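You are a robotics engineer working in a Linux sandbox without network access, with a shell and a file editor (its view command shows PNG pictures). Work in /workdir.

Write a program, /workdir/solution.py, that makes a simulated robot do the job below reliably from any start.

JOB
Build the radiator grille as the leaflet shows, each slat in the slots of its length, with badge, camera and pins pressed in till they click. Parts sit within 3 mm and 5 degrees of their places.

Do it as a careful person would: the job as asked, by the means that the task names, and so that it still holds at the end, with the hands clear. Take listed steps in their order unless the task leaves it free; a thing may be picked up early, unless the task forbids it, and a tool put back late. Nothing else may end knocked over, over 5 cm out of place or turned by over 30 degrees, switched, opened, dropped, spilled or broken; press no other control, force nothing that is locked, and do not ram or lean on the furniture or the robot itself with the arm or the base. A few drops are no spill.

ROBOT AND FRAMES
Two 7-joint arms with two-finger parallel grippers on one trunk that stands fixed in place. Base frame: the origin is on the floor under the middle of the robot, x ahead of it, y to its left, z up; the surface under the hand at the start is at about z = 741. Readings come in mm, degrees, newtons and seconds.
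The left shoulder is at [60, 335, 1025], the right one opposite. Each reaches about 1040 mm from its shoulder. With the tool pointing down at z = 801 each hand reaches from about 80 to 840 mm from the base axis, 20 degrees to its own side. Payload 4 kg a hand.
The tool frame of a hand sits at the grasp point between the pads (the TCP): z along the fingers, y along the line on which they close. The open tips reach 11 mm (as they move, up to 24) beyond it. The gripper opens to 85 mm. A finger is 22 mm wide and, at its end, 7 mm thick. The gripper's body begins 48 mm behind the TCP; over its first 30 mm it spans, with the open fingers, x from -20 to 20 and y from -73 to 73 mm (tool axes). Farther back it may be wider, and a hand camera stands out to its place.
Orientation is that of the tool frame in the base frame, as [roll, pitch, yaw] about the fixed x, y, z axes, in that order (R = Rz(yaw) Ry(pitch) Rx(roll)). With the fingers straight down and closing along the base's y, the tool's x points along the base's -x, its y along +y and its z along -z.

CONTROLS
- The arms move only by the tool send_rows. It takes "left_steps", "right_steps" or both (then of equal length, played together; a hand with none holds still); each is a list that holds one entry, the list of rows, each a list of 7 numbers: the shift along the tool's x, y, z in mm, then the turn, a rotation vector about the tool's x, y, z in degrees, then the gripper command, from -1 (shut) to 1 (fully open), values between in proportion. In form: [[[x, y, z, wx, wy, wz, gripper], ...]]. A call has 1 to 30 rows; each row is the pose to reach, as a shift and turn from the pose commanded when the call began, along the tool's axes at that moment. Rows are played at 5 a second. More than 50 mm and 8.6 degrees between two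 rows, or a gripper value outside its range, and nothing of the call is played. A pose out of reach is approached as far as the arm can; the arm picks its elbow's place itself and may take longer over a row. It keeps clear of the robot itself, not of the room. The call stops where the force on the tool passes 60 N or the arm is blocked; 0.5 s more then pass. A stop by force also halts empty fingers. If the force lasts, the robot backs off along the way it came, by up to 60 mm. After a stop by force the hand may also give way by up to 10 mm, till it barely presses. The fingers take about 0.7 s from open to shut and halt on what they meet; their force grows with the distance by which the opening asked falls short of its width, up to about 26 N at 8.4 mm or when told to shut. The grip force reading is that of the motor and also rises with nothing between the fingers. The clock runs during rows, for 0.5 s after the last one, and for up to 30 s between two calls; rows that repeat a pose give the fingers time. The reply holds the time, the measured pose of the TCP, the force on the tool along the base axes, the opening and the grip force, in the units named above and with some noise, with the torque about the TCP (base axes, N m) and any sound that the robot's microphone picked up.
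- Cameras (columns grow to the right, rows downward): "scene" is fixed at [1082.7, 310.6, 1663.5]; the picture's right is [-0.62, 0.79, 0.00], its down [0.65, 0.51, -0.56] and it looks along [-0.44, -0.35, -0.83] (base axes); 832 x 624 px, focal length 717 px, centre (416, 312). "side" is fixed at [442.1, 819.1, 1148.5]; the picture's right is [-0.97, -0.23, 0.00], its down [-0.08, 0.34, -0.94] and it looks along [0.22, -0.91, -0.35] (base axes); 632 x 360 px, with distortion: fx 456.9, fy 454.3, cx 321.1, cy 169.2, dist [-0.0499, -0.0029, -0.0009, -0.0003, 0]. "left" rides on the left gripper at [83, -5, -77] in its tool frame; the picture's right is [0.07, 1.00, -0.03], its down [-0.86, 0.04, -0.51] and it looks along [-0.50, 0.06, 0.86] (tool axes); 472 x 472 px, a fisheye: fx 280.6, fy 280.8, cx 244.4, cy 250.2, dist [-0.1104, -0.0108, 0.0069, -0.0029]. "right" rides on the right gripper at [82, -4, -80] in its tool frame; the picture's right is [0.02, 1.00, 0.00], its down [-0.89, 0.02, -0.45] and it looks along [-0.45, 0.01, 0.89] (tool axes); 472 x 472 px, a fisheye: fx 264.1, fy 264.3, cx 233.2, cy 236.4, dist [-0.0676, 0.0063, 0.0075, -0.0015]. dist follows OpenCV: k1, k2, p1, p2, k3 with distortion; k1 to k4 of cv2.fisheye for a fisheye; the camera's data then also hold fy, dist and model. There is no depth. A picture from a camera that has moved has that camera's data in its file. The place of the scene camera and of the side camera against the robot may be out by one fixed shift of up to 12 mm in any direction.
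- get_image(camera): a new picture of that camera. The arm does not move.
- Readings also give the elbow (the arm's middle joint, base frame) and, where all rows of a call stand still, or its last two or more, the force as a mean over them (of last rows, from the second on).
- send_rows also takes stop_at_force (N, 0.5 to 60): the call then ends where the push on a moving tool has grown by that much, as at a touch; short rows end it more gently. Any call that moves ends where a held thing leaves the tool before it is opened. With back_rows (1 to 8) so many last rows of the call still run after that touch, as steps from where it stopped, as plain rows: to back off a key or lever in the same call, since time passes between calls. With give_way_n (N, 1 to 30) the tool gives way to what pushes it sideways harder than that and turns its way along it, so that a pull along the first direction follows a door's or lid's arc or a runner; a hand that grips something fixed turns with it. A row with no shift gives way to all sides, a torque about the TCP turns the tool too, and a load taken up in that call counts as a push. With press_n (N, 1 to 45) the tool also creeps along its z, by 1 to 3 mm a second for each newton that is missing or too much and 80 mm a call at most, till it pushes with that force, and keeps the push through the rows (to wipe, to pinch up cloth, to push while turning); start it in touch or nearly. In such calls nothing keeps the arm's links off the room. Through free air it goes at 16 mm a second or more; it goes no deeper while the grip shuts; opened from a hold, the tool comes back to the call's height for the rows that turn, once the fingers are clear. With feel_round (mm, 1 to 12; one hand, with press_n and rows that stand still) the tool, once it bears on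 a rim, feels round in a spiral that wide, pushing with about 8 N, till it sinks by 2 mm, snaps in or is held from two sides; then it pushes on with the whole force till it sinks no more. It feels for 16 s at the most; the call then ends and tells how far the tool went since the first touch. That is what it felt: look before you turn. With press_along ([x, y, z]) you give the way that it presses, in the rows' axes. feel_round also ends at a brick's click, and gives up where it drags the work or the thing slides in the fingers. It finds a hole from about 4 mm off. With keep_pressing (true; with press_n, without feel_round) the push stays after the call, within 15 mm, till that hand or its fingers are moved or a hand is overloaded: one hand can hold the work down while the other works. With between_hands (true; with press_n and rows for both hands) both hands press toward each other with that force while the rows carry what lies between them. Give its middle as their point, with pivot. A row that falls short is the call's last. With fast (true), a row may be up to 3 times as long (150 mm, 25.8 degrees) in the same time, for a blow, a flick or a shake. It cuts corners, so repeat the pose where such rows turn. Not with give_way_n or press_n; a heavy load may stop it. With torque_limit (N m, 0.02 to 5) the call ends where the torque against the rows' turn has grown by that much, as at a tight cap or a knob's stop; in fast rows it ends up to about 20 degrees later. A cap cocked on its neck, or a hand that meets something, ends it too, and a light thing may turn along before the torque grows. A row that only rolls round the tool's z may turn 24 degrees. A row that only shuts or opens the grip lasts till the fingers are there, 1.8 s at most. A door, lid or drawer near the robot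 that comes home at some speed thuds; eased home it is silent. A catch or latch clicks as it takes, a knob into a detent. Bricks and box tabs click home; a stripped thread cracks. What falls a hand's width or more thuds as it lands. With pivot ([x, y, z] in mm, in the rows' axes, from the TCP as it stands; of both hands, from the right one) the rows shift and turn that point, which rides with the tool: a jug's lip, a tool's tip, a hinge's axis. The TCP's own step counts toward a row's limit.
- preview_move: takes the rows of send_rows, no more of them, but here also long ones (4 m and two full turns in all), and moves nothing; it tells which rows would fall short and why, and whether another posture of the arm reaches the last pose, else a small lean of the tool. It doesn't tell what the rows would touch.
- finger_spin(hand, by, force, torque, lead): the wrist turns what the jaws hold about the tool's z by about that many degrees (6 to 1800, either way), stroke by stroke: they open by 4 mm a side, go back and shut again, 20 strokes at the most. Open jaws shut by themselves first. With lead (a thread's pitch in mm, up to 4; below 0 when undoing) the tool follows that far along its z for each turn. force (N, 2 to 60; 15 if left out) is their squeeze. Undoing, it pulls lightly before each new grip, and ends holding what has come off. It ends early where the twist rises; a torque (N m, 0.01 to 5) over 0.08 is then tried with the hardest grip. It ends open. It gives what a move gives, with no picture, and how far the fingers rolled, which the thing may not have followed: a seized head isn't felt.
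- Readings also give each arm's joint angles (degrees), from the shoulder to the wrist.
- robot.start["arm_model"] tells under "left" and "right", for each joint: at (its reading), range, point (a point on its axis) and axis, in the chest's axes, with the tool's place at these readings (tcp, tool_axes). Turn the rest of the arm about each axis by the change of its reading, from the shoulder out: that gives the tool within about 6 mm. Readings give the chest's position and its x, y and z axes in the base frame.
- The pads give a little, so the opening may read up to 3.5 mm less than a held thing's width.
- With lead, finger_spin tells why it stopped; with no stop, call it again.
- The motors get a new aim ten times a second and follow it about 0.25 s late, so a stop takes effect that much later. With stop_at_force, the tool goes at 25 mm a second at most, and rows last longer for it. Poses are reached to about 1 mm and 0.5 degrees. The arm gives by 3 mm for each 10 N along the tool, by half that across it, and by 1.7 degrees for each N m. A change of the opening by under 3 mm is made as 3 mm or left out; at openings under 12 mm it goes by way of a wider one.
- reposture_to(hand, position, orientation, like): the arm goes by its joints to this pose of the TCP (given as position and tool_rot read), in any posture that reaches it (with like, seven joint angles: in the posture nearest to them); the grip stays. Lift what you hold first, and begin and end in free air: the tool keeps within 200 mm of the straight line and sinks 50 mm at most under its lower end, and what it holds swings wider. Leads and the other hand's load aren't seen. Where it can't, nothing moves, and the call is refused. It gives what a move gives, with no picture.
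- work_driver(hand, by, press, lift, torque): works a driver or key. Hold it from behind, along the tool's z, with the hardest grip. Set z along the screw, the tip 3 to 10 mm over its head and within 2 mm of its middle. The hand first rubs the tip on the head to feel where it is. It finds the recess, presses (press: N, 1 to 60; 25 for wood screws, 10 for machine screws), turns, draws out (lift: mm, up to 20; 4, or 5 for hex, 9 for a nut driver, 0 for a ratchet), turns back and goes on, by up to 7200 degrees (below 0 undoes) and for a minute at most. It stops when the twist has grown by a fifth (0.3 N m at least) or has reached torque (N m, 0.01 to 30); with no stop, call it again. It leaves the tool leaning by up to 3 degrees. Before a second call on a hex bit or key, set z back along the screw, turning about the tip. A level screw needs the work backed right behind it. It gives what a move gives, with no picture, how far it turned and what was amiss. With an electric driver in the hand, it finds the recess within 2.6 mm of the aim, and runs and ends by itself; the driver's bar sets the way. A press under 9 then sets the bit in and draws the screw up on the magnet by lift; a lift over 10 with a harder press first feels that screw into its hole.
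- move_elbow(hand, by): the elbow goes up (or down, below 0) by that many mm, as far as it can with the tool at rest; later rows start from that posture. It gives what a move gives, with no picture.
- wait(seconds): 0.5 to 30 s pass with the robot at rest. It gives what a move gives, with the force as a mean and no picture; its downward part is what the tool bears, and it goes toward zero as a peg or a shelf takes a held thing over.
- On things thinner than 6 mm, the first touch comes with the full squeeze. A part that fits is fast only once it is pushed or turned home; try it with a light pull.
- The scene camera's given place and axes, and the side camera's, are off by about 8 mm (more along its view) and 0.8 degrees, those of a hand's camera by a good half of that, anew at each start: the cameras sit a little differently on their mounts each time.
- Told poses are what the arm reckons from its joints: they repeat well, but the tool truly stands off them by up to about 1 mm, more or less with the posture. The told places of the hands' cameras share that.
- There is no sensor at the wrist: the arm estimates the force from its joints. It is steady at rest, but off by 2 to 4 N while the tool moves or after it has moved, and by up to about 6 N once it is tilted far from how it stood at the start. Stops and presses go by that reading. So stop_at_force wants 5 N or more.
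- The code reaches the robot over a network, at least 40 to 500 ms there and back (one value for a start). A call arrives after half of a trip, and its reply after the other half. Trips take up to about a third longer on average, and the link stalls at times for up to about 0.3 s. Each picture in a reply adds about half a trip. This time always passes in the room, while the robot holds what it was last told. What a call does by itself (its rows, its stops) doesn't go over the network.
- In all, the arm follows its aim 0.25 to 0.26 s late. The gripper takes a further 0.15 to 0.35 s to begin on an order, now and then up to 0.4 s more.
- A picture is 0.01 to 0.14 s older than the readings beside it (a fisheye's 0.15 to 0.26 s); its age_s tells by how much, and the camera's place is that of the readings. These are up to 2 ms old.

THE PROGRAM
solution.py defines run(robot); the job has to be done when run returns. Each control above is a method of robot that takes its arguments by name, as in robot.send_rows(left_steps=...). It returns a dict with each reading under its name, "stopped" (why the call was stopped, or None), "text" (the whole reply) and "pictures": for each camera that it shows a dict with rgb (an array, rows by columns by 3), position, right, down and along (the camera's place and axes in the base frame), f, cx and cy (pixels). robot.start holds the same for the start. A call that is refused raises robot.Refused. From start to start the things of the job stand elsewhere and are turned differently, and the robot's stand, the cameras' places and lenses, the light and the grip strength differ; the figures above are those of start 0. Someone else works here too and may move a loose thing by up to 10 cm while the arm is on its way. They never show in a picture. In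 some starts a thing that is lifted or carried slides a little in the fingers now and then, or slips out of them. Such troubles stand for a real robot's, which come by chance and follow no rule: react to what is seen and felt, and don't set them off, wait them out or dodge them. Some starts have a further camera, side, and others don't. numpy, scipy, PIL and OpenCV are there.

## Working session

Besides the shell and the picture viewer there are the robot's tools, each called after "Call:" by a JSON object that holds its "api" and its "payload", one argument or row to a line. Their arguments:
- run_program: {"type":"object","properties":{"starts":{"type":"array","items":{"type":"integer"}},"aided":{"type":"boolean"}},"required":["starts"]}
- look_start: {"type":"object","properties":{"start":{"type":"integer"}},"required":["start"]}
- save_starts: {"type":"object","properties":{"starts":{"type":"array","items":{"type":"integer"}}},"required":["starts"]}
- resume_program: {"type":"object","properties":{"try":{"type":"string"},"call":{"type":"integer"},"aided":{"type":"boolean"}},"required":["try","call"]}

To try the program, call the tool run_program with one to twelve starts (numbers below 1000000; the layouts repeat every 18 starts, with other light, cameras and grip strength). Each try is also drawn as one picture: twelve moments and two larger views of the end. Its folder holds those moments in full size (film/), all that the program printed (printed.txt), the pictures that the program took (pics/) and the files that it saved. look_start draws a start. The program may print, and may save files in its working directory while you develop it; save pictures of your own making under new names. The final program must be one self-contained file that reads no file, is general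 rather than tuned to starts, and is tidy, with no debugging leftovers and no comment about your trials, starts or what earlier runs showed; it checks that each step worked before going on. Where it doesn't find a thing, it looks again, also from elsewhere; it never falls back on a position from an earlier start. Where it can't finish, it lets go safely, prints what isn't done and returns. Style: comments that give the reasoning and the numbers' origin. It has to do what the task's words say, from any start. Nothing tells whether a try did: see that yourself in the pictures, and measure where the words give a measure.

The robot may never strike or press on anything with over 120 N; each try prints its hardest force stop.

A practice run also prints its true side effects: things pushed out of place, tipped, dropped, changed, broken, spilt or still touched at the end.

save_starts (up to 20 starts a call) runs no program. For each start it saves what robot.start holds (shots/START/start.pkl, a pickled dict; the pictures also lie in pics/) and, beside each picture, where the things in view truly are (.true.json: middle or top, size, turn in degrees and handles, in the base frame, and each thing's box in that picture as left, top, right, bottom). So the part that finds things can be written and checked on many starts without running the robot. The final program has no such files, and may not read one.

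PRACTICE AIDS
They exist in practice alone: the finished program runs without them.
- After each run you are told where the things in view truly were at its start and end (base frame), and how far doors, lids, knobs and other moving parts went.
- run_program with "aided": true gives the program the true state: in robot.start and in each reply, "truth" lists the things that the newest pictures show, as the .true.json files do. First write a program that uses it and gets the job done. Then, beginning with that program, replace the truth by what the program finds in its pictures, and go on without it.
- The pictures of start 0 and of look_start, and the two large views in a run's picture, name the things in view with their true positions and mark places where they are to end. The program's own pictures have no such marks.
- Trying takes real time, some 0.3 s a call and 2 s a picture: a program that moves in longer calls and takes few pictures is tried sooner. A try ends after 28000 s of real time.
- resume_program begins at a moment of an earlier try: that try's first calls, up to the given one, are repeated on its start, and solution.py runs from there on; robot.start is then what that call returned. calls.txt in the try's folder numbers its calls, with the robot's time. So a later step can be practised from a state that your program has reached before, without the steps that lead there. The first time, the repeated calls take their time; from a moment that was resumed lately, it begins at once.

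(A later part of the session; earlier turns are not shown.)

```bash
cd /workdir && for s in 17 53 35; do echo == $s; grep -n "PULL\|PRINT\|SUR\|surround\|LAID" runs/036_start$s/notes.txt | cut -c1-220 | head -70; done
```

```text
== 17
3:[78] surround [(0.81)] <[521.0, -83.76, 747.76] -4.55>
5:[80] SUR <[521.27, -83.19, 747.76] -4.46> 0.69 ('grille surround', [522.0, -84.0, 753.0], -94.0, 0, 747.0)
6:[82] SUR <[520.81, -85.27, 747.76] -4.41> 0.8 ('grille surround', [522.0, -84.0, 753.0], -94.0, 0, 747.0)
7:[87] PULL 5.0 30.21 [([-5.4, -0.4, -0.1], [-0.0, 0.0, -1.0]), ([-4.7, 0.6, 0.8], [0.0, 1.0, -0.0])]
8:[88] PULL 10.0 30.21 [([-9.6, 0.5, 0.7], [-0.0, 0.0, -1.0]), ([-9.6, 1.2, 0.4], [-0.0, 0.0, 1.0])]
9:[89] PULL 15.0 30.21 [([-14.7, 0.8, 0.5], [1.0, -1.0, -1.0]), ([-14.5, 1.4, 0.3], [2.0, -0.0, -0.0])]
10:[90] PULL 20.0 30.21 [([-15.4, 1.0, 0.7], [7.0, -3.0, -3.0]), ([-15.1, 1.4, 0.3], [8.0, -0.0, -2.0])]
11:[91] PULL 25.0 30.21 [([-15.9, 1.2, 0.9], [15.0, -5.0, -5.0]), ([-15.7, 1.3, 0.6], [14.0, -1.0, -5.0])]
12:[92] PULL 30.0 30.21 [([-16.4, 1.4, 1.2], [21.0, -7.0, -7.0]), ([-16.0, 1.3, 0.8], [22.0, -1.0, -8.0])]
13:[93] PULL 35.0 30.21 [([-16.7, 1.4, 1.4], [27.0, -7.0, -9.0]), ([-16.4, 1.1, 0.9], [27.0, -2.0, -8.0])]
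14:[94] PULL 40.0 30.21 [([-16.9, 1.6, 1.5], [30.0, -6.0, -11.0]), ([-16.8, 1.1, 1.2], [30.0, -2.0, -8.0])]
15:[95] PULL 45.0 30.21 [([-17.2, 1.6, 1.7], [33.0, -5.0, -10.0]), ([-17.2, 1.4, 1.4], [30.0, -3.0, -9.0])]
16:[96] PULL 50.0 30.21 [([-17.6, 1.7, 1.7], [34.0, -2.0, -11.0]), ([-17.9, 1.8, 2.2], [30.0, -2.0, -10.0])]
18:[138] surround [(0.85)] <[520.53, -83.46, 747.76] -4.58>
20:[140] SUR <[520.74, -83.09, 747.76] -4.48> 0.69 ('grille surround', [522.0, -84.0, 753.0], -94.0, 0, 747.0)
21:[142] SUR <[520.27, -84.75, 747.76] -4.37> 0.76 ('grille surround', [522.0, -84.0, 753.0], -94.0, 0, 747.0)
22:[147] PULL 5.0 29.65 [([-5.8, 1.0, -0.9], [-0.0, 0.0, -2.0]), ([-5.1, 0.9, -0.2], [1.0, 1.0, -1.0])]
23:[148] PULL 10.0 29.65 [([-10.1, 1.6, -1.1], [0.0, 0.0, -1.0]), ([-10.0, 0.9, 0.4], [0.0, -0.0, -0.0])]
24:[149] PULL 15.0 29.65 [([-14.3, 1.9, -1.2], [2.0, -1.0, -2.0]), ([-15.0, 1.5, 0.3], [2.0, 0.0, 1.0])]
25:[150] PULL 20.0 29.65 [([-14.8, 2.2, -0.8], [9.0, -1.0, -6.0]), ([-15.3, 1.5, 0.1], [8.0, -0.0, -1.0])]
26:[151] PULL 25.0 29.65 [([-15.3, 2.4, -0.6], [15.0, -2.0, -6.0]), ([-15.9, 1.2, 0.4], [14.0, 0.0, -3.0])]
27:[152] PULL 30.0 29.65 [([-15.8, 2.6, -0.3], [23.0, -5.0, -8.0]), ([-16.2, 1.2, 0.7], [20.0, -1.0, -5.0])]
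28:[153] PULL 35.0 29.65 [([-16.1, 2.7, 0.0], [30.0, -7.0, -11.0]), ([-16.6, 1.4, 1.1], [27.0, -2.0, -7.0])]
29:[154] PULL 40.0 29.65 [([-16.2, 2.8, 0.4], [34.0, -4.0, -12.0]), ([-17.0, 1.5, 1.4], [32.0, -3.0, -10.0])]
30:[155] PULL 45.0 29.65 [([-16.7, 2.7, 0.8], [36.0, -3.0, -12.0]), ([-17.4, 1.6, 1.6], [32.0, -5.0, -10.0])]
31:[156] PULL 50.0 29.65 [([-17.8, 1.4, 1.6], [39.0, -0.0, -12.0]), ([-18.8, 3.6, 2.5], [34.0, -6.0, -7.0])]
32:[157] PULL 55.0 29.65 [([-19.0, -2.0, 3.5], [38.0, -3.0, -8.0]), ([-19.2, 6.3, 3.9], [33.0, -5.0, -7.0])]
34:[197] surround [(0.84)] <[519.95, -83.31, 747.76] -4.57>
36:[199] SUR <[520.07, -82.95, 747.76] -4.55> 0.7 ('grille surround', [521.0, -84.0, 753.0], -94.0, 0, 747.0)
37:[201] SUR <[519.63, -84.48, 747.76] -4.37> 0.79 ('grille surround', [521.0, -84.0, 753.0], -94.0, 0, 747.0)
38:[206] PULL 5.0 29.11 [([-4.4, 0.6, 0.0], [-0.0, -1.0, 1.0]), ([-5.0, 0.2, 0.0], [0.0, -0.0, -0.0])]
39:[207] PULL 10.0 29.11 [([-9.7, 1.5, 0.1], [0.0, 0.0, 1.0]), ([-9.7, 0.9, 0.4], [1.0, -0.0, -1.0])]
40:[208] PULL 15.0 29.11 [([-14.5, 0.9, 0.1], [1.0, -1.0, -2.0]), ([-14.6, 0.8, 0.1], [2.0, -0.0, -0.0])]
41:[209] PULL 20.0 29.11 [([-15.1, 1.2, 0.2], [6.0, -1.0, -2.0]), ([-15.0, 0.9, 0.4], [9.0, -2.0, -1.0])]
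42:[210] PULL 25.0 29.11 [([-15.7, 1.8, 0.4], [14.0, -4.0, -4.0]), ([-15.6, 0.8, 0.5], [16.0, -2.0, -4.0])]
43:[211] PULL 30.0 29.11 [([-16.0, 1.9, 0.8], [20.0, -5.0, -7.0]), ([-15.9, 0.8, 0.8], [21.0, -2.0, -6.0])]
44:[212] PULL 35.0 29.11 [([-16.2, 1.8, 0.9], [27.0, -5.0, -9.0]), ([-16.3, 0.8, 1.1], [28.0, -4.0, -7.0])]
45:[213] PULL 40.0 29.11 [([-16.5, 1.9, 1.2], [28.0, -5.0, -9.0]), ([-16.7, 0.8, 1.4], [28.0, -4.0, -8.0])]
46:[214] PULL 45.0 29.11 [([-17.2, 1.9, 1.4], [29.0, -3.0, -9.0]), ([-17.2, 0.7, 1.8], [29.0, -5.0, -8.0])]
47:[215] PULL 50.0 29.11 [([-17.6, 2.0, 2.6], [32.0, -1.0, -9.0]), ([-17.5, 0.9, 3.1], [29.0, -4.0, -7.0])]
49:[257] surround [(0.84)] <[519.17, -83.25, 747.76] -4.54>
51:[259] SUR <[519.47, -83.03, 747.76] -4.47> 0.71 ('grille surround', [520.0, -84.0, 753.0], -94.0, 0, 747.0)
52:[261] SUR <[518.95, -83.37, 747.76] -4.45> 0.77 ('grille surround', [520.0, -84.0, 753.0], -94.0, 0, 747.0)
53:[266] PULL 5.0 28.33 [([-5.0, 0.0, 1.1], [-0.0, -0.0, -1.0]), ([-4.6, 0.8, 0.6], [-1.0, -0.0, 0.0])]
54:[267] PULL 10.0 28.33 [([-9.6, 1.0, 0.6], [1.0, 0.0, -0.0]), ([-9.3, 1.0, 0.2], [-1.0, 0.0, 0.0])]
55:[268] PULL 15.0 28.33 [([-14.3, 0.8, 0.9], [-0.0, -2.0, -1.0]), ([-14.6, 1.6, -0.1], [2.0, -1.0, 0.0])]
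56:[269] PULL 20.0 28.33 [([-15.1, 1.1, 1.3], [8.0, -3.0, -3.0]), ([-15.2, 1.3, 0.0], [6.0, -1.0, -0.0])]
57:[270] PULL 25.0 28.33 [([-15.8, 1.5, 1.9], [12.0, -2.0, -4.0]), ([-16.0, 1.2, 0.8], [14.0, -1.0, -3.0])]
58:[271] PULL 30.0 28.33 [([-15.9, 1.6, 2.5], [19.0, -5.0, -6.0]), ([-16.4, 1.3, 1.3], [19.0, -0.0, -4.0])]
59:[272] PULL 35.0 28.33 [([-16.4, 1.8, 3.4], [26.0, -5.0, -8.0]), ([-16.8, 1.2, 2.3], [25.0, -2.0, -7.0])]
60:[273] PULL 40.0 28.33 [([-39.4, 2.6, 1.2], [-1.0, -0.0, -0.0]), ([-39.4, 3.2, 0.4], [0.0, -0.0, 0.0])]
61:[312] surround [(0.87)] <[471.11, -77.63, 747.76] -8.49>
63:[314] SUR <[471.54, -77.33, 747.76] -8.35> 0.7 ('grille surround', [472.0, -78.0, 753.0], -98.0, 0, 747.0)
64:[316] SUR <[470.7, -78.9, 747.76] -8.32> 0.76 ('grille surround', [472.0, -78.0, 753.0], -98.0, 0, 747.0)
66:[325] PRINT surround: the fingers didn't shut on both its ends; trying again.
67:[363] surround [(0.89), (0.89), (0.24)] <[470.61, -78.37, 746.9] -8.26>
69:[365] SUR <[470.92, -78.0, 746.9] -8.22> 0.71 ('grille surround', [472.0, -79.0, 753.0], -98.0, 0, 747.0)
70:[367] SUR <[470.11, -79.21, 746.9] -8.10> 0.81 ('grille surround', [472.0, -79.0, 753.0], -98.0, 0, 747.0)
73:[376] PRINT surround: the fingers didn't shut on both its ends; trying again.
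74:[412] surround [(0.87), (0.87), (0.15)] <[470.59, -78.49, 746.6] -8.24>
76:[414] SUR <[470.85, -78.03, 746.61] -8.13> 0.7 ('grille surround', [472.0, -79.0, 753.0], -98.0, 0, 747.0)
77:[416] SUR <[469.98, -78.9, 746.6] -7.97> 0.84 ('grille surround', [472.0, -79.0, 753.0], -98.0, 0, 747.0)
80:[425] PRINT surround: the fingers didn't shut on both its ends; trying again.
81:[463] surround [(0.91), (0.91), (0.43)] <[470.36, -79.81, 746.63] -8.11>
83:[465] SUR <[470.8, -79.26, 746.63] -8.04> 0.68 ('grille surround', [471.0, -80.0, 753.0], -98.0, 0, 747.0)
84:[467] SUR <[469.76, -80.24, 746.63] -7.94> 0.83 ('grille surround', [471.0, -80.0, 753.0], -98.0, 0, 747.0)
85:[475] LAID [[-0.2, 0.9, 0.8], [0.4, -0.2, -0.2]]
86:[482] SEATED? surround <[-0.41, 1.03, -0.0] -0.13> 0.66 ('grille surround', [662.0, -87.0, 780.0], -94.0, 0, 774.0)
87:[482] SEATED? surround <[0.2, 0.5, -0.0] -0.33> 0.65 ('grille surround', [662.0, -87.0, 780.0], -94.0, 0, 774.0)
== 53
3:[78] surround [(0.82)] <[520.67, -83.48, 747.81] -4.48>
5:[80] SUR <[520.62, -82.89, 747.81] -4.49> 0.74 ('grille surround', [522.0, -84.0, 753.0], -94.0, 0, 747.0)
6:[82] SUR <[520.9, -83.14, 747.81] -4.58> 0.76 ('grille surround', [522.0, -84.0, 753.0], -94.0, 0, 747.0)
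7:[87] PULL 5.0 30.17 [([-5.2, 0.2, 0.3], [-0.0, -1.0, 2.0]), ([-5.1, 0.7, 0.6], [2.0, -2.0, -0.0])]
8:[88] PULL 10.0 30.17 [([-9.5, 0.3, 1.0], [-0.0, -0.0, 2.0]), ([-10.1, 1.1, 0.1], [-0.0, 0.0, 0.0])]
9:[89] PULL 15.0 30.17 [([-14.5, 0.9, 0.3], [0.0, -2.0, 2.0]), ([-14.8, 1.0, -0.1], [2.0, 0.0, 1.0])]
10:[90] PULL 20.0 30.17 [([-15.0, 1.3, 0.6], [9.0, -4.0, -1.0]), ([-15.4, 1.3, 0.3], [8.0, -2.0, -1.0])]
11:[91] PULL 25.0 30.17 [([-15.5, 1.5, 0.7], [15.0, -5.0, -3.0]), ([-16.1, 1.2, 0.3], [14.0, -1.0, -4.0])]
12:[92] PULL 30.0 30.17 [([-15.7, 1.6, 1.0], [22.0, -6.0, -6.0]), ([-16.4, 1.2, 0.5], [20.0, -3.0, -8.0])]
13:[93] PULL 35.0 30.17 [([-15.9, 1.8, 1.1], [28.0, -7.0, -8.0]), ([-16.9, 1.1, 0.8], [26.0, -2.0, -8.0])]
14:[94] PULL 40.0 30.17 [([-16.2, 2.0, 1.2], [31.0, -6.0, -8.0]), ([-17.4, 1.2, 1.0], [30.0, -3.0, -10.0])]
15:[95] PULL 45.0 30.17 [([-16.5, 2.1, 1.4], [33.0, -4.0, -8.0]), ([-17.8, 1.1, 1.3], [30.0, -3.0, -10.0])]
16:[96] PULL 50.0 30.17 [([-17.3, 2.2, 1.6], [35.0, -1.0, -9.0]), ([-18.2, 1.1, 1.4], [31.0, -6.0, -9.0])]
18:[138] surround [(0.83)] <[520.28, -83.52, 747.81] -4.46>
20:[140] SUR <[520.11, -83.35, 747.81] -4.41> 0.74 ('grille surround', [522.0, -84.0, 753.0], -94.0, 0, 747.0)
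21:[142] SUR <[520.43, -82.92, 747.81] -4.52> 0.72 ('grille surround', [522.0, -84.0, 753.0], -94.0, 0, 747.0)
22:[147] PULL 5.0 29.74 [([-4.9, 0.4, -0.3], [-0.0, -0.0, 2.0]), ([-5.5, -0.1, -0.6], [1.0, -1.0, 0.0])]
23:[148] PULL 10.0 29.74 [([-9.9, 0.5, -1.0], [0.0, 0.0, 1.0]), ([-10.2, 0.6, -0.8], [-0.0, -2.0, 0.0])]
24:[149] PULL 15.0 29.74 [([-14.0, 1.5, -0.8], [3.0, -0.0, 2.0]), ([-14.9, 0.8, -0.5], [2.0, -2.0, 0.0])]
25:[150] PULL 20.0 29.74 [([-14.8, 1.4, -0.4], [9.0, -2.0, -1.0]), ([-15.5, 1.0, -0.7], [8.0, -3.0, -2.0])]
26:[151] PULL 25.0 29.74 [([-15.3, 1.7, -0.3], [16.0, -3.0, -3.0]), ([-16.4, 1.1, -0.1], [14.0, -3.0, -4.0])]
27:[152] PULL 30.0 29.74 [([-15.5, 1.9, -0.4], [23.0, -5.0, -5.0]), ([-16.7, 1.1, 0.1], [20.0, -4.0, -7.0])]
28:[153] PULL 35.0 29.74 [([-15.8, 2.1, -0.1], [30.0, -6.0, -7.0]), ([-16.7, 1.0, 0.1], [26.0, -4.0, -11.0])]
29:[154] PULL 40.0 29.74 [([-16.1, 2.0, -0.0], [35.0, -6.0, -8.0]), ([-17.0, 1.0, 0.4], [33.0, -7.0, -10.0])]
30:[155] PULL 45.0 29.74 [([-16.4, 2.1, 0.3], [38.0, -3.0, -9.0]), ([-17.5, 0.9, 0.8], [34.0, -8.0, -11.0])]
31:[156] PULL 50.0 29.74 [([-16.9, 2.3, 0.9], [41.0, 0.0, -9.0]), ([-17.9, 0.8, 1.0], [36.0, -12.0, -11.0])]
32:[157] PULL 55.0 29.74 [([-17.2, 2.3, 1.1], [43.0, 1.0, -9.0]), ([-18.6, 0.9, 1.0], [38.0, -15.0, -13.0])]
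34:[197] surround [(0.84)] <[519.77, -83.32, 747.81] -4.49>
36:[199] SUR <[519.67, -82.99, 747.81] -4.48> 0.76 ('grille surround', [521.0, -84.0, 753.0], -94.0, 0, 747.0)
37:[201] SUR <[519.71, -84.54, 747.81] -4.42> 0.72 ('grille surround', [521.0, -84.0, 753.0], -94.0, 0, 747.0)
38:[206] PULL 5.0 29.29 [([-4.8, 0.8, 0.4], [1.0, 0.0, 1.0]), ([-5.4, 0.8, -0.0], [2.0, -0.0, -2.0])]
39:[207] PULL 10.0 29.29 [([-10.4, 0.9, 0.3], [0.0, 0.0, 2.0]), ([-10.5, 1.6, -0.4], [-1.0, 1.0, 1.0])]
40:[208] PULL 15.0 29.29 [([-14.1, 1.3, 0.3], [3.0, -0.0, 2.0]), ([-14.1, 1.3, -0.3], [2.0, 0.0, -1.0])]
41:[209] PULL 20.0 29.29 [([-15.0, 1.7, 0.3], [9.0, -2.0, -0.0]), ([-15.0, 1.2, -0.1], [7.0, -0.0, -1.0])]
42:[210] PULL 25.0 29.29 [([-15.5, 2.0, 0.5], [15.0, -3.0, -3.0]), ([-15.8, 1.1, 0.1], [13.0, -0.0, -4.0])]
43:[211] PULL 30.0 29.29 [([-15.7, 1.9, 0.9], [22.0, -4.0, -4.0]), ([-16.2, 1.0, 0.3], [22.0, -1.0, -8.0])]
44:[212] PULL 35.0 29.29 [([-16.1, 2.0, 1.2], [30.0, -6.0, -7.0]), ([-16.4, 1.3, 0.5], [27.0, -2.0, -11.0])]
45:[213] PULL 40.0 29.29 [([-16.2, 2.2, 1.5], [31.0, -4.0, -8.0]), ([-16.7, 1.3, 0.7], [28.0, -3.0, -11.0])]
46:[214] PULL 45.0 29.29 [([-16.5, 2.2, 1.6], [32.0, -2.0, -8.0]), ([-16.9, 1.1, 1.0], [29.0, -4.0, -11.0])]
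47:[215] PULL 50.0 29.29 [([-17.3, 2.4, 1.9], [33.0, -0.0, -9.0]), ([-17.3, 1.1, 1.2], [30.0, -5.0, -12.0])]
49:[257] surround [(0.85)] <[519.34, -83.25, 747.81] -4.47>
51:[259] SUR <[519.36, -83.29, 747.81] -4.42> 0.76 ('grille surround', [521.0, -84.0, 753.0], -94.0, 0, 747.0)
52:[261] SUR <[519.6, -83.13, 747.81] -4.56> 0.73 ('grille surround', [521.0, -84.0, 753.0], -94.0, 0, 747.0)
53:[266] PULL 5.0 28.82 [([-4.5, -0.3, 0.8], [1.0, -2.0, 2.0]), ([-4.6, 0.5, 0.8], [2.0, -1.0, -0.0])]
54:[267] PULL 10.0 28.82 [([-9.7, 0.2, 0.5], [0.0, -2.0, 1.0]), ([-10.1, 1.0, 0.7], [2.0, -1.0, 1.0])]
55:[268] PULL 15.0 28.82 [([-14.7, 0.3, 0.7], [1.0, -3.0, 2.0]), ([-14.7, 1.8, 0.3], [1.0, 0.0, 0.0])]
56:[269] PULL 20.0 28.82 [([-15.2, 1.0, 0.9], [7.0, -4.0, -1.0]), ([-15.6, 1.4, 0.7], [7.0, -1.0, -1.0])]
57:[270] PULL 25.0 28.82 [([-15.7, 1.1, 1.0], [14.0, -5.0, -4.0]), ([-16.1, 1.4, 0.9], [14.0, -3.0, -4.0])]
58:[271] PULL 30.0 28.82 [([-15.8, 1.3, 1.2], [22.0, -6.0, -5.0]), ([-16.6, 1.4, 0.9], [19.0, -2.0, -7.0])]
59:[272] PULL 35.0 28.82 [([-16.1, 1.4, 1.5], [28.0, -7.0, -6.0]), ([-16.9, 1.3, 1.1], [26.0, -2.0, -9.0])]
60:[273] PULL 40.0 28.82 [([-16.7, 1.8, 2.7], [35.0, -7.0, -7.0]), ([-17.2, 1.2, 2.5], [32.0, -4.0, -9.0])]
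61:[274] PULL 45.0 28.82 [([-17.1, 1.9, 3.2], [36.0, -6.0, -8.0]), ([-17.6, 1.2, 3.0], [34.0, -7.0, -8.0])]
62:[275] PULL 50.0 28.82 [([-17.4, 2.0, 3.3], [39.0, -3.0, -7.0]), ([-18.0, 1.3, 3.0], [35.0, -10.0, -7.0])]
63:[276] PULL 55.0 28.82 [([-17.7, 2.1, 3.7], [42.0, -0.0, -7.0]), ([-18.4, 1.3, 3.4], [37.0, -13.0, -8.0])]
65:[316] surround [(0.84)] <[515.42, -82.89, 747.81] -4.50>
67:[318] SUR <[515.42, -82.01, 747.81] -4.50> 0.77 ('grille surround', [517.0, -83.0, 753.0], -94.0, 0, 747.0)
68:[320] SUR <[515.59, -82.64, 747.81] -4.62> 0.72 ('grille surround', [517.0, -83.0, 753.0], -94.0, 0, 747.0)
69:[325] PULL 5.0 24.95 [([-4.4, -0.0, 0.1], [2.0, -2.0, 2.0]), ([-4.9, 0.8, -0.4], [-1.0, -0.0, -1.0])]
70:[326] PULL 10.0 24.95 [([-9.6, 0.3, 0.2], [2.0, -1.0, 2.0]), ([-10.0, 0.8, 0.5], [-0.0, -2.0, 2.0])]
71:[327] PULL 15.0 24.95 [([-14.8, 0.7, -0.1], [2.0, -1.0, 2.0]), ([-14.7, 1.2, 0.2], [0.0, -1.0, 1.0])]
72:[328] PULL 20.0 24.95 [([-19.6, 2.0, -0.1], [1.0, -1.0, 3.0]), ([-19.7, 1.8, 0.1], [0.0, -2.0, 0.0])]
73:[329] PULL 25.0 24.95 [([-24.4, 1.6, 0.7], [1.0, -0.0, 2.0]), ([-25.1, 2.7, 0.3], [2.0, -2.0, -0.0])]
74:[330] PULL 30.0 24.95 [([-29.6, 1.9, 0.3], [0.0, -1.0, 2.0]), ([-29.3, 2.2, 0.1], [1.0, -2.0, -2.0])]
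75:[371] surround [(0.86)] <[500.08, -81.5, 747.81] -4.39>
77:[373] SUR <[500.18, -81.57, 747.81] -4.30> 0.75 ('grille surround', [502.0, -82.0, 753.0], -94.0, 0, 747.0)
78:[375] SUR <[500.02, -82.55, 747.81] -4.30> 0.73 ('grille surround', [502.0, -82.0, 753.0], -94.0, 0, 747.0)
79:[383] LAID [[0.4, 0.2, 1.0], [0.6, -0.2, 0.4]]
80:[390] SEATED? surround <[0.31, 0.01, -0.0] -0.06> 0.69 ('grille surround', [663.0, -88.0, 780.0], -94.0, 0, 774.0)
81:[390] SEATED? surround <[0.64, 0.05, -0.0] -0.38> 0.71 ('grille surround', [663.0, -88.0, 780.0], -94.0, 0, 774.0)
== 35
3:[78] surround [(0.87)] <[521.08, -82.85, 747.72] -4.59>
5:[80] SUR <[521.77, -83.14, 747.72] -4.56> 0.74 ('grille surround', [522.0, -84.0, 753.0], -94.0, 0, 747.0)
6:[82] SUR <[520.73, -82.64, 747.72] -4.42> 0.77 ('grille surround', [522.0, -84.0, 753.0], -94.0, 0, 747.0)
7:[87] PULL 5.0 30.31 [([-4.4, 0.2, 0.7], [1.0, -1.0, 0.0]), ([-4.9, 0.4, 0.5], [-0.0, 1.0, 1.0])]
8:[88] PULL 10.0 30.31 [([-9.9, 1.0, 0.5], [1.0, -2.0, 1.0]), ([-9.4, 1.1, 0.3], [-1.0, 0.0, 1.0])]
9:[89] PULL 15.0 30.31 [([-14.2, 1.0, 0.6], [2.0, -2.0, 0.0]), ([-14.7, 1.3, -0.0], [1.0, 0.0, 2.0])]
10:[90] PULL 20.0 30.31 [([-15.3, 1.5, 0.2], [7.0, -3.0, -2.0]), ([-15.2, 1.1, 0.3], [6.0, -0.0, -0.0])]
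11:[91] PULL 25.0 30.31 [([-15.7, 2.0, 0.5], [14.0, -4.0, -2.0]), ([-16.0, 1.0, 0.3], [14.0, 1.0, -3.0])]
12:[92] PULL 30.0 30.31 [([-16.0, 2.2, 0.9], [20.0, -5.0, -5.0]), ([-16.4, 1.0, 0.7], [19.0, 0.0, -6.0])]
13:[93] PULL 35.0 30.31 [([-16.6, 2.2, 1.5], [26.0, -5.0, -7.0]), ([-16.9, 0.7, 1.1], [26.0, -1.0, -6.0])]
14:[94] PULL 40.0 30.31 [([-17.0, 2.3, 1.9], [32.0, -6.0, -9.0]), ([-17.4, 0.7, 1.5], [29.0, -3.0, -8.0])]
15:[95] PULL 45.0 30.31 [([-17.1, 2.4, 2.0], [34.0, -3.0, -10.0]), ([-17.9, 0.8, 1.7], [29.0, -4.0, -6.0])]
16:[96] PULL 50.0 30.31 [([-17.6, 2.5, 2.2], [36.0, -1.0, -8.0]), ([-18.3, 0.8, 1.9], [28.0, -4.0, -7.0])]
18:[138] surround [(0.86)] <[520.04, -82.74, 747.72] -4.51>
20:[140] SUR <[521.09, -83.2, 747.72] -4.56> 0.77 ('grille surround', [521.0, -84.0, 753.0], -94.0, 0, 747.0)
21:[142] SUR <[520.22, -82.61, 747.72] -4.43> 0.77 ('grille surround', [521.0, -84.0, 753.0], -94.0, 0, 747.0)
22:[147] PULL 5.0 29.24 [([-4.9, 0.1, 0.9], [0.0, 0.0, 1.0]), ([-5.2, 0.9, 0.4], [-0.0, 0.0, 2.0])]
23:[148] PULL 10.0 29.24 [([-10.6, 1.2, 0.4], [2.0, -1.0, 0.0]), ([-9.7, 0.7, 0.2], [-0.0, 0.0, 1.0])]
24:[149] PULL 15.0 29.24 [([-14.6, 0.9, 0.7], [1.0, -1.0, 1.0]), ([-14.9, 1.5, -0.2], [-0.0, -1.0, 1.0])]
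25:[150] PULL 20.0 29.24 [([-15.8, 1.1, 0.5], [7.0, -2.0, -0.0]), ([-15.6, 1.7, 0.1], [6.0, -1.0, -0.0])]
26:[151] PULL 25.0 29.24 [([-16.0, 1.5, 0.8], [14.0, -3.0, -3.0]), ([-16.4, 1.7, 0.4], [12.0, -1.0, -2.0])]
27:[152] PULL 30.0 29.24 [([-16.5, 1.7, 1.3], [20.0, -4.0, -5.0]), ([-16.8, 1.7, 0.8], [17.0, -2.0, -4.0])]
28:[153] PULL 35.0 29.24 [([-17.0, 1.9, 1.7], [26.0, -5.0, -6.0]), ([-17.2, 1.3, 1.3], [24.0, -2.0, -6.0])]
29:[154] PULL 40.0 29.24 [([-17.4, 2.1, 2.3], [34.0, -6.0, -9.0]), ([-17.6, 1.2, 1.8], [31.0, -3.0, -9.0])]
30:[155] PULL 45.0 29.24 [([-17.7, 2.2, 2.4], [36.0, -3.0, -9.0]), ([-18.1, 1.2, 1.9], [33.0, -6.0, -8.0])]
31:[156] PULL 50.0 29.24 [([-49.6, 3.4, 0.2], [0.0, 0.0, 1.0]), ([-50.6, 3.6, -0.3], [-1.0, -1.0, 2.0])]
32:[195] surround [(0.85)] <[453.24, -76.69, 747.72] -3.70>
34:[197] SUR <[453.72, -77.05, 747.72] -3.72> 0.72 ('grille surround', [454.0, -78.0, 753.0], -94.0, 0, 747.0)
35:[199] SUR <[452.74, -76.26, 747.72] -3.63> 0.69 ('grille surround', [454.0, -78.0, 753.0], -94.0, 0, 747.0)
36:[207] LAID [[-0.1, 0.1, 0.4], [0.9, -0.4, 0.6]]
37:[214] SEATED? surround <[0.39, 1.14, -0.0] 0.19> 0.71 ('grille surround', [663.0, -87.0, 780.0], -94.0, 0, 774.0)
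38:[214] SEATED? surround <[0.67, 0.37, -0.0] -0.15> 0.72 ('grille surround', [663.0, -87.0, 780.0], -94.0, 0, 774.0)
```

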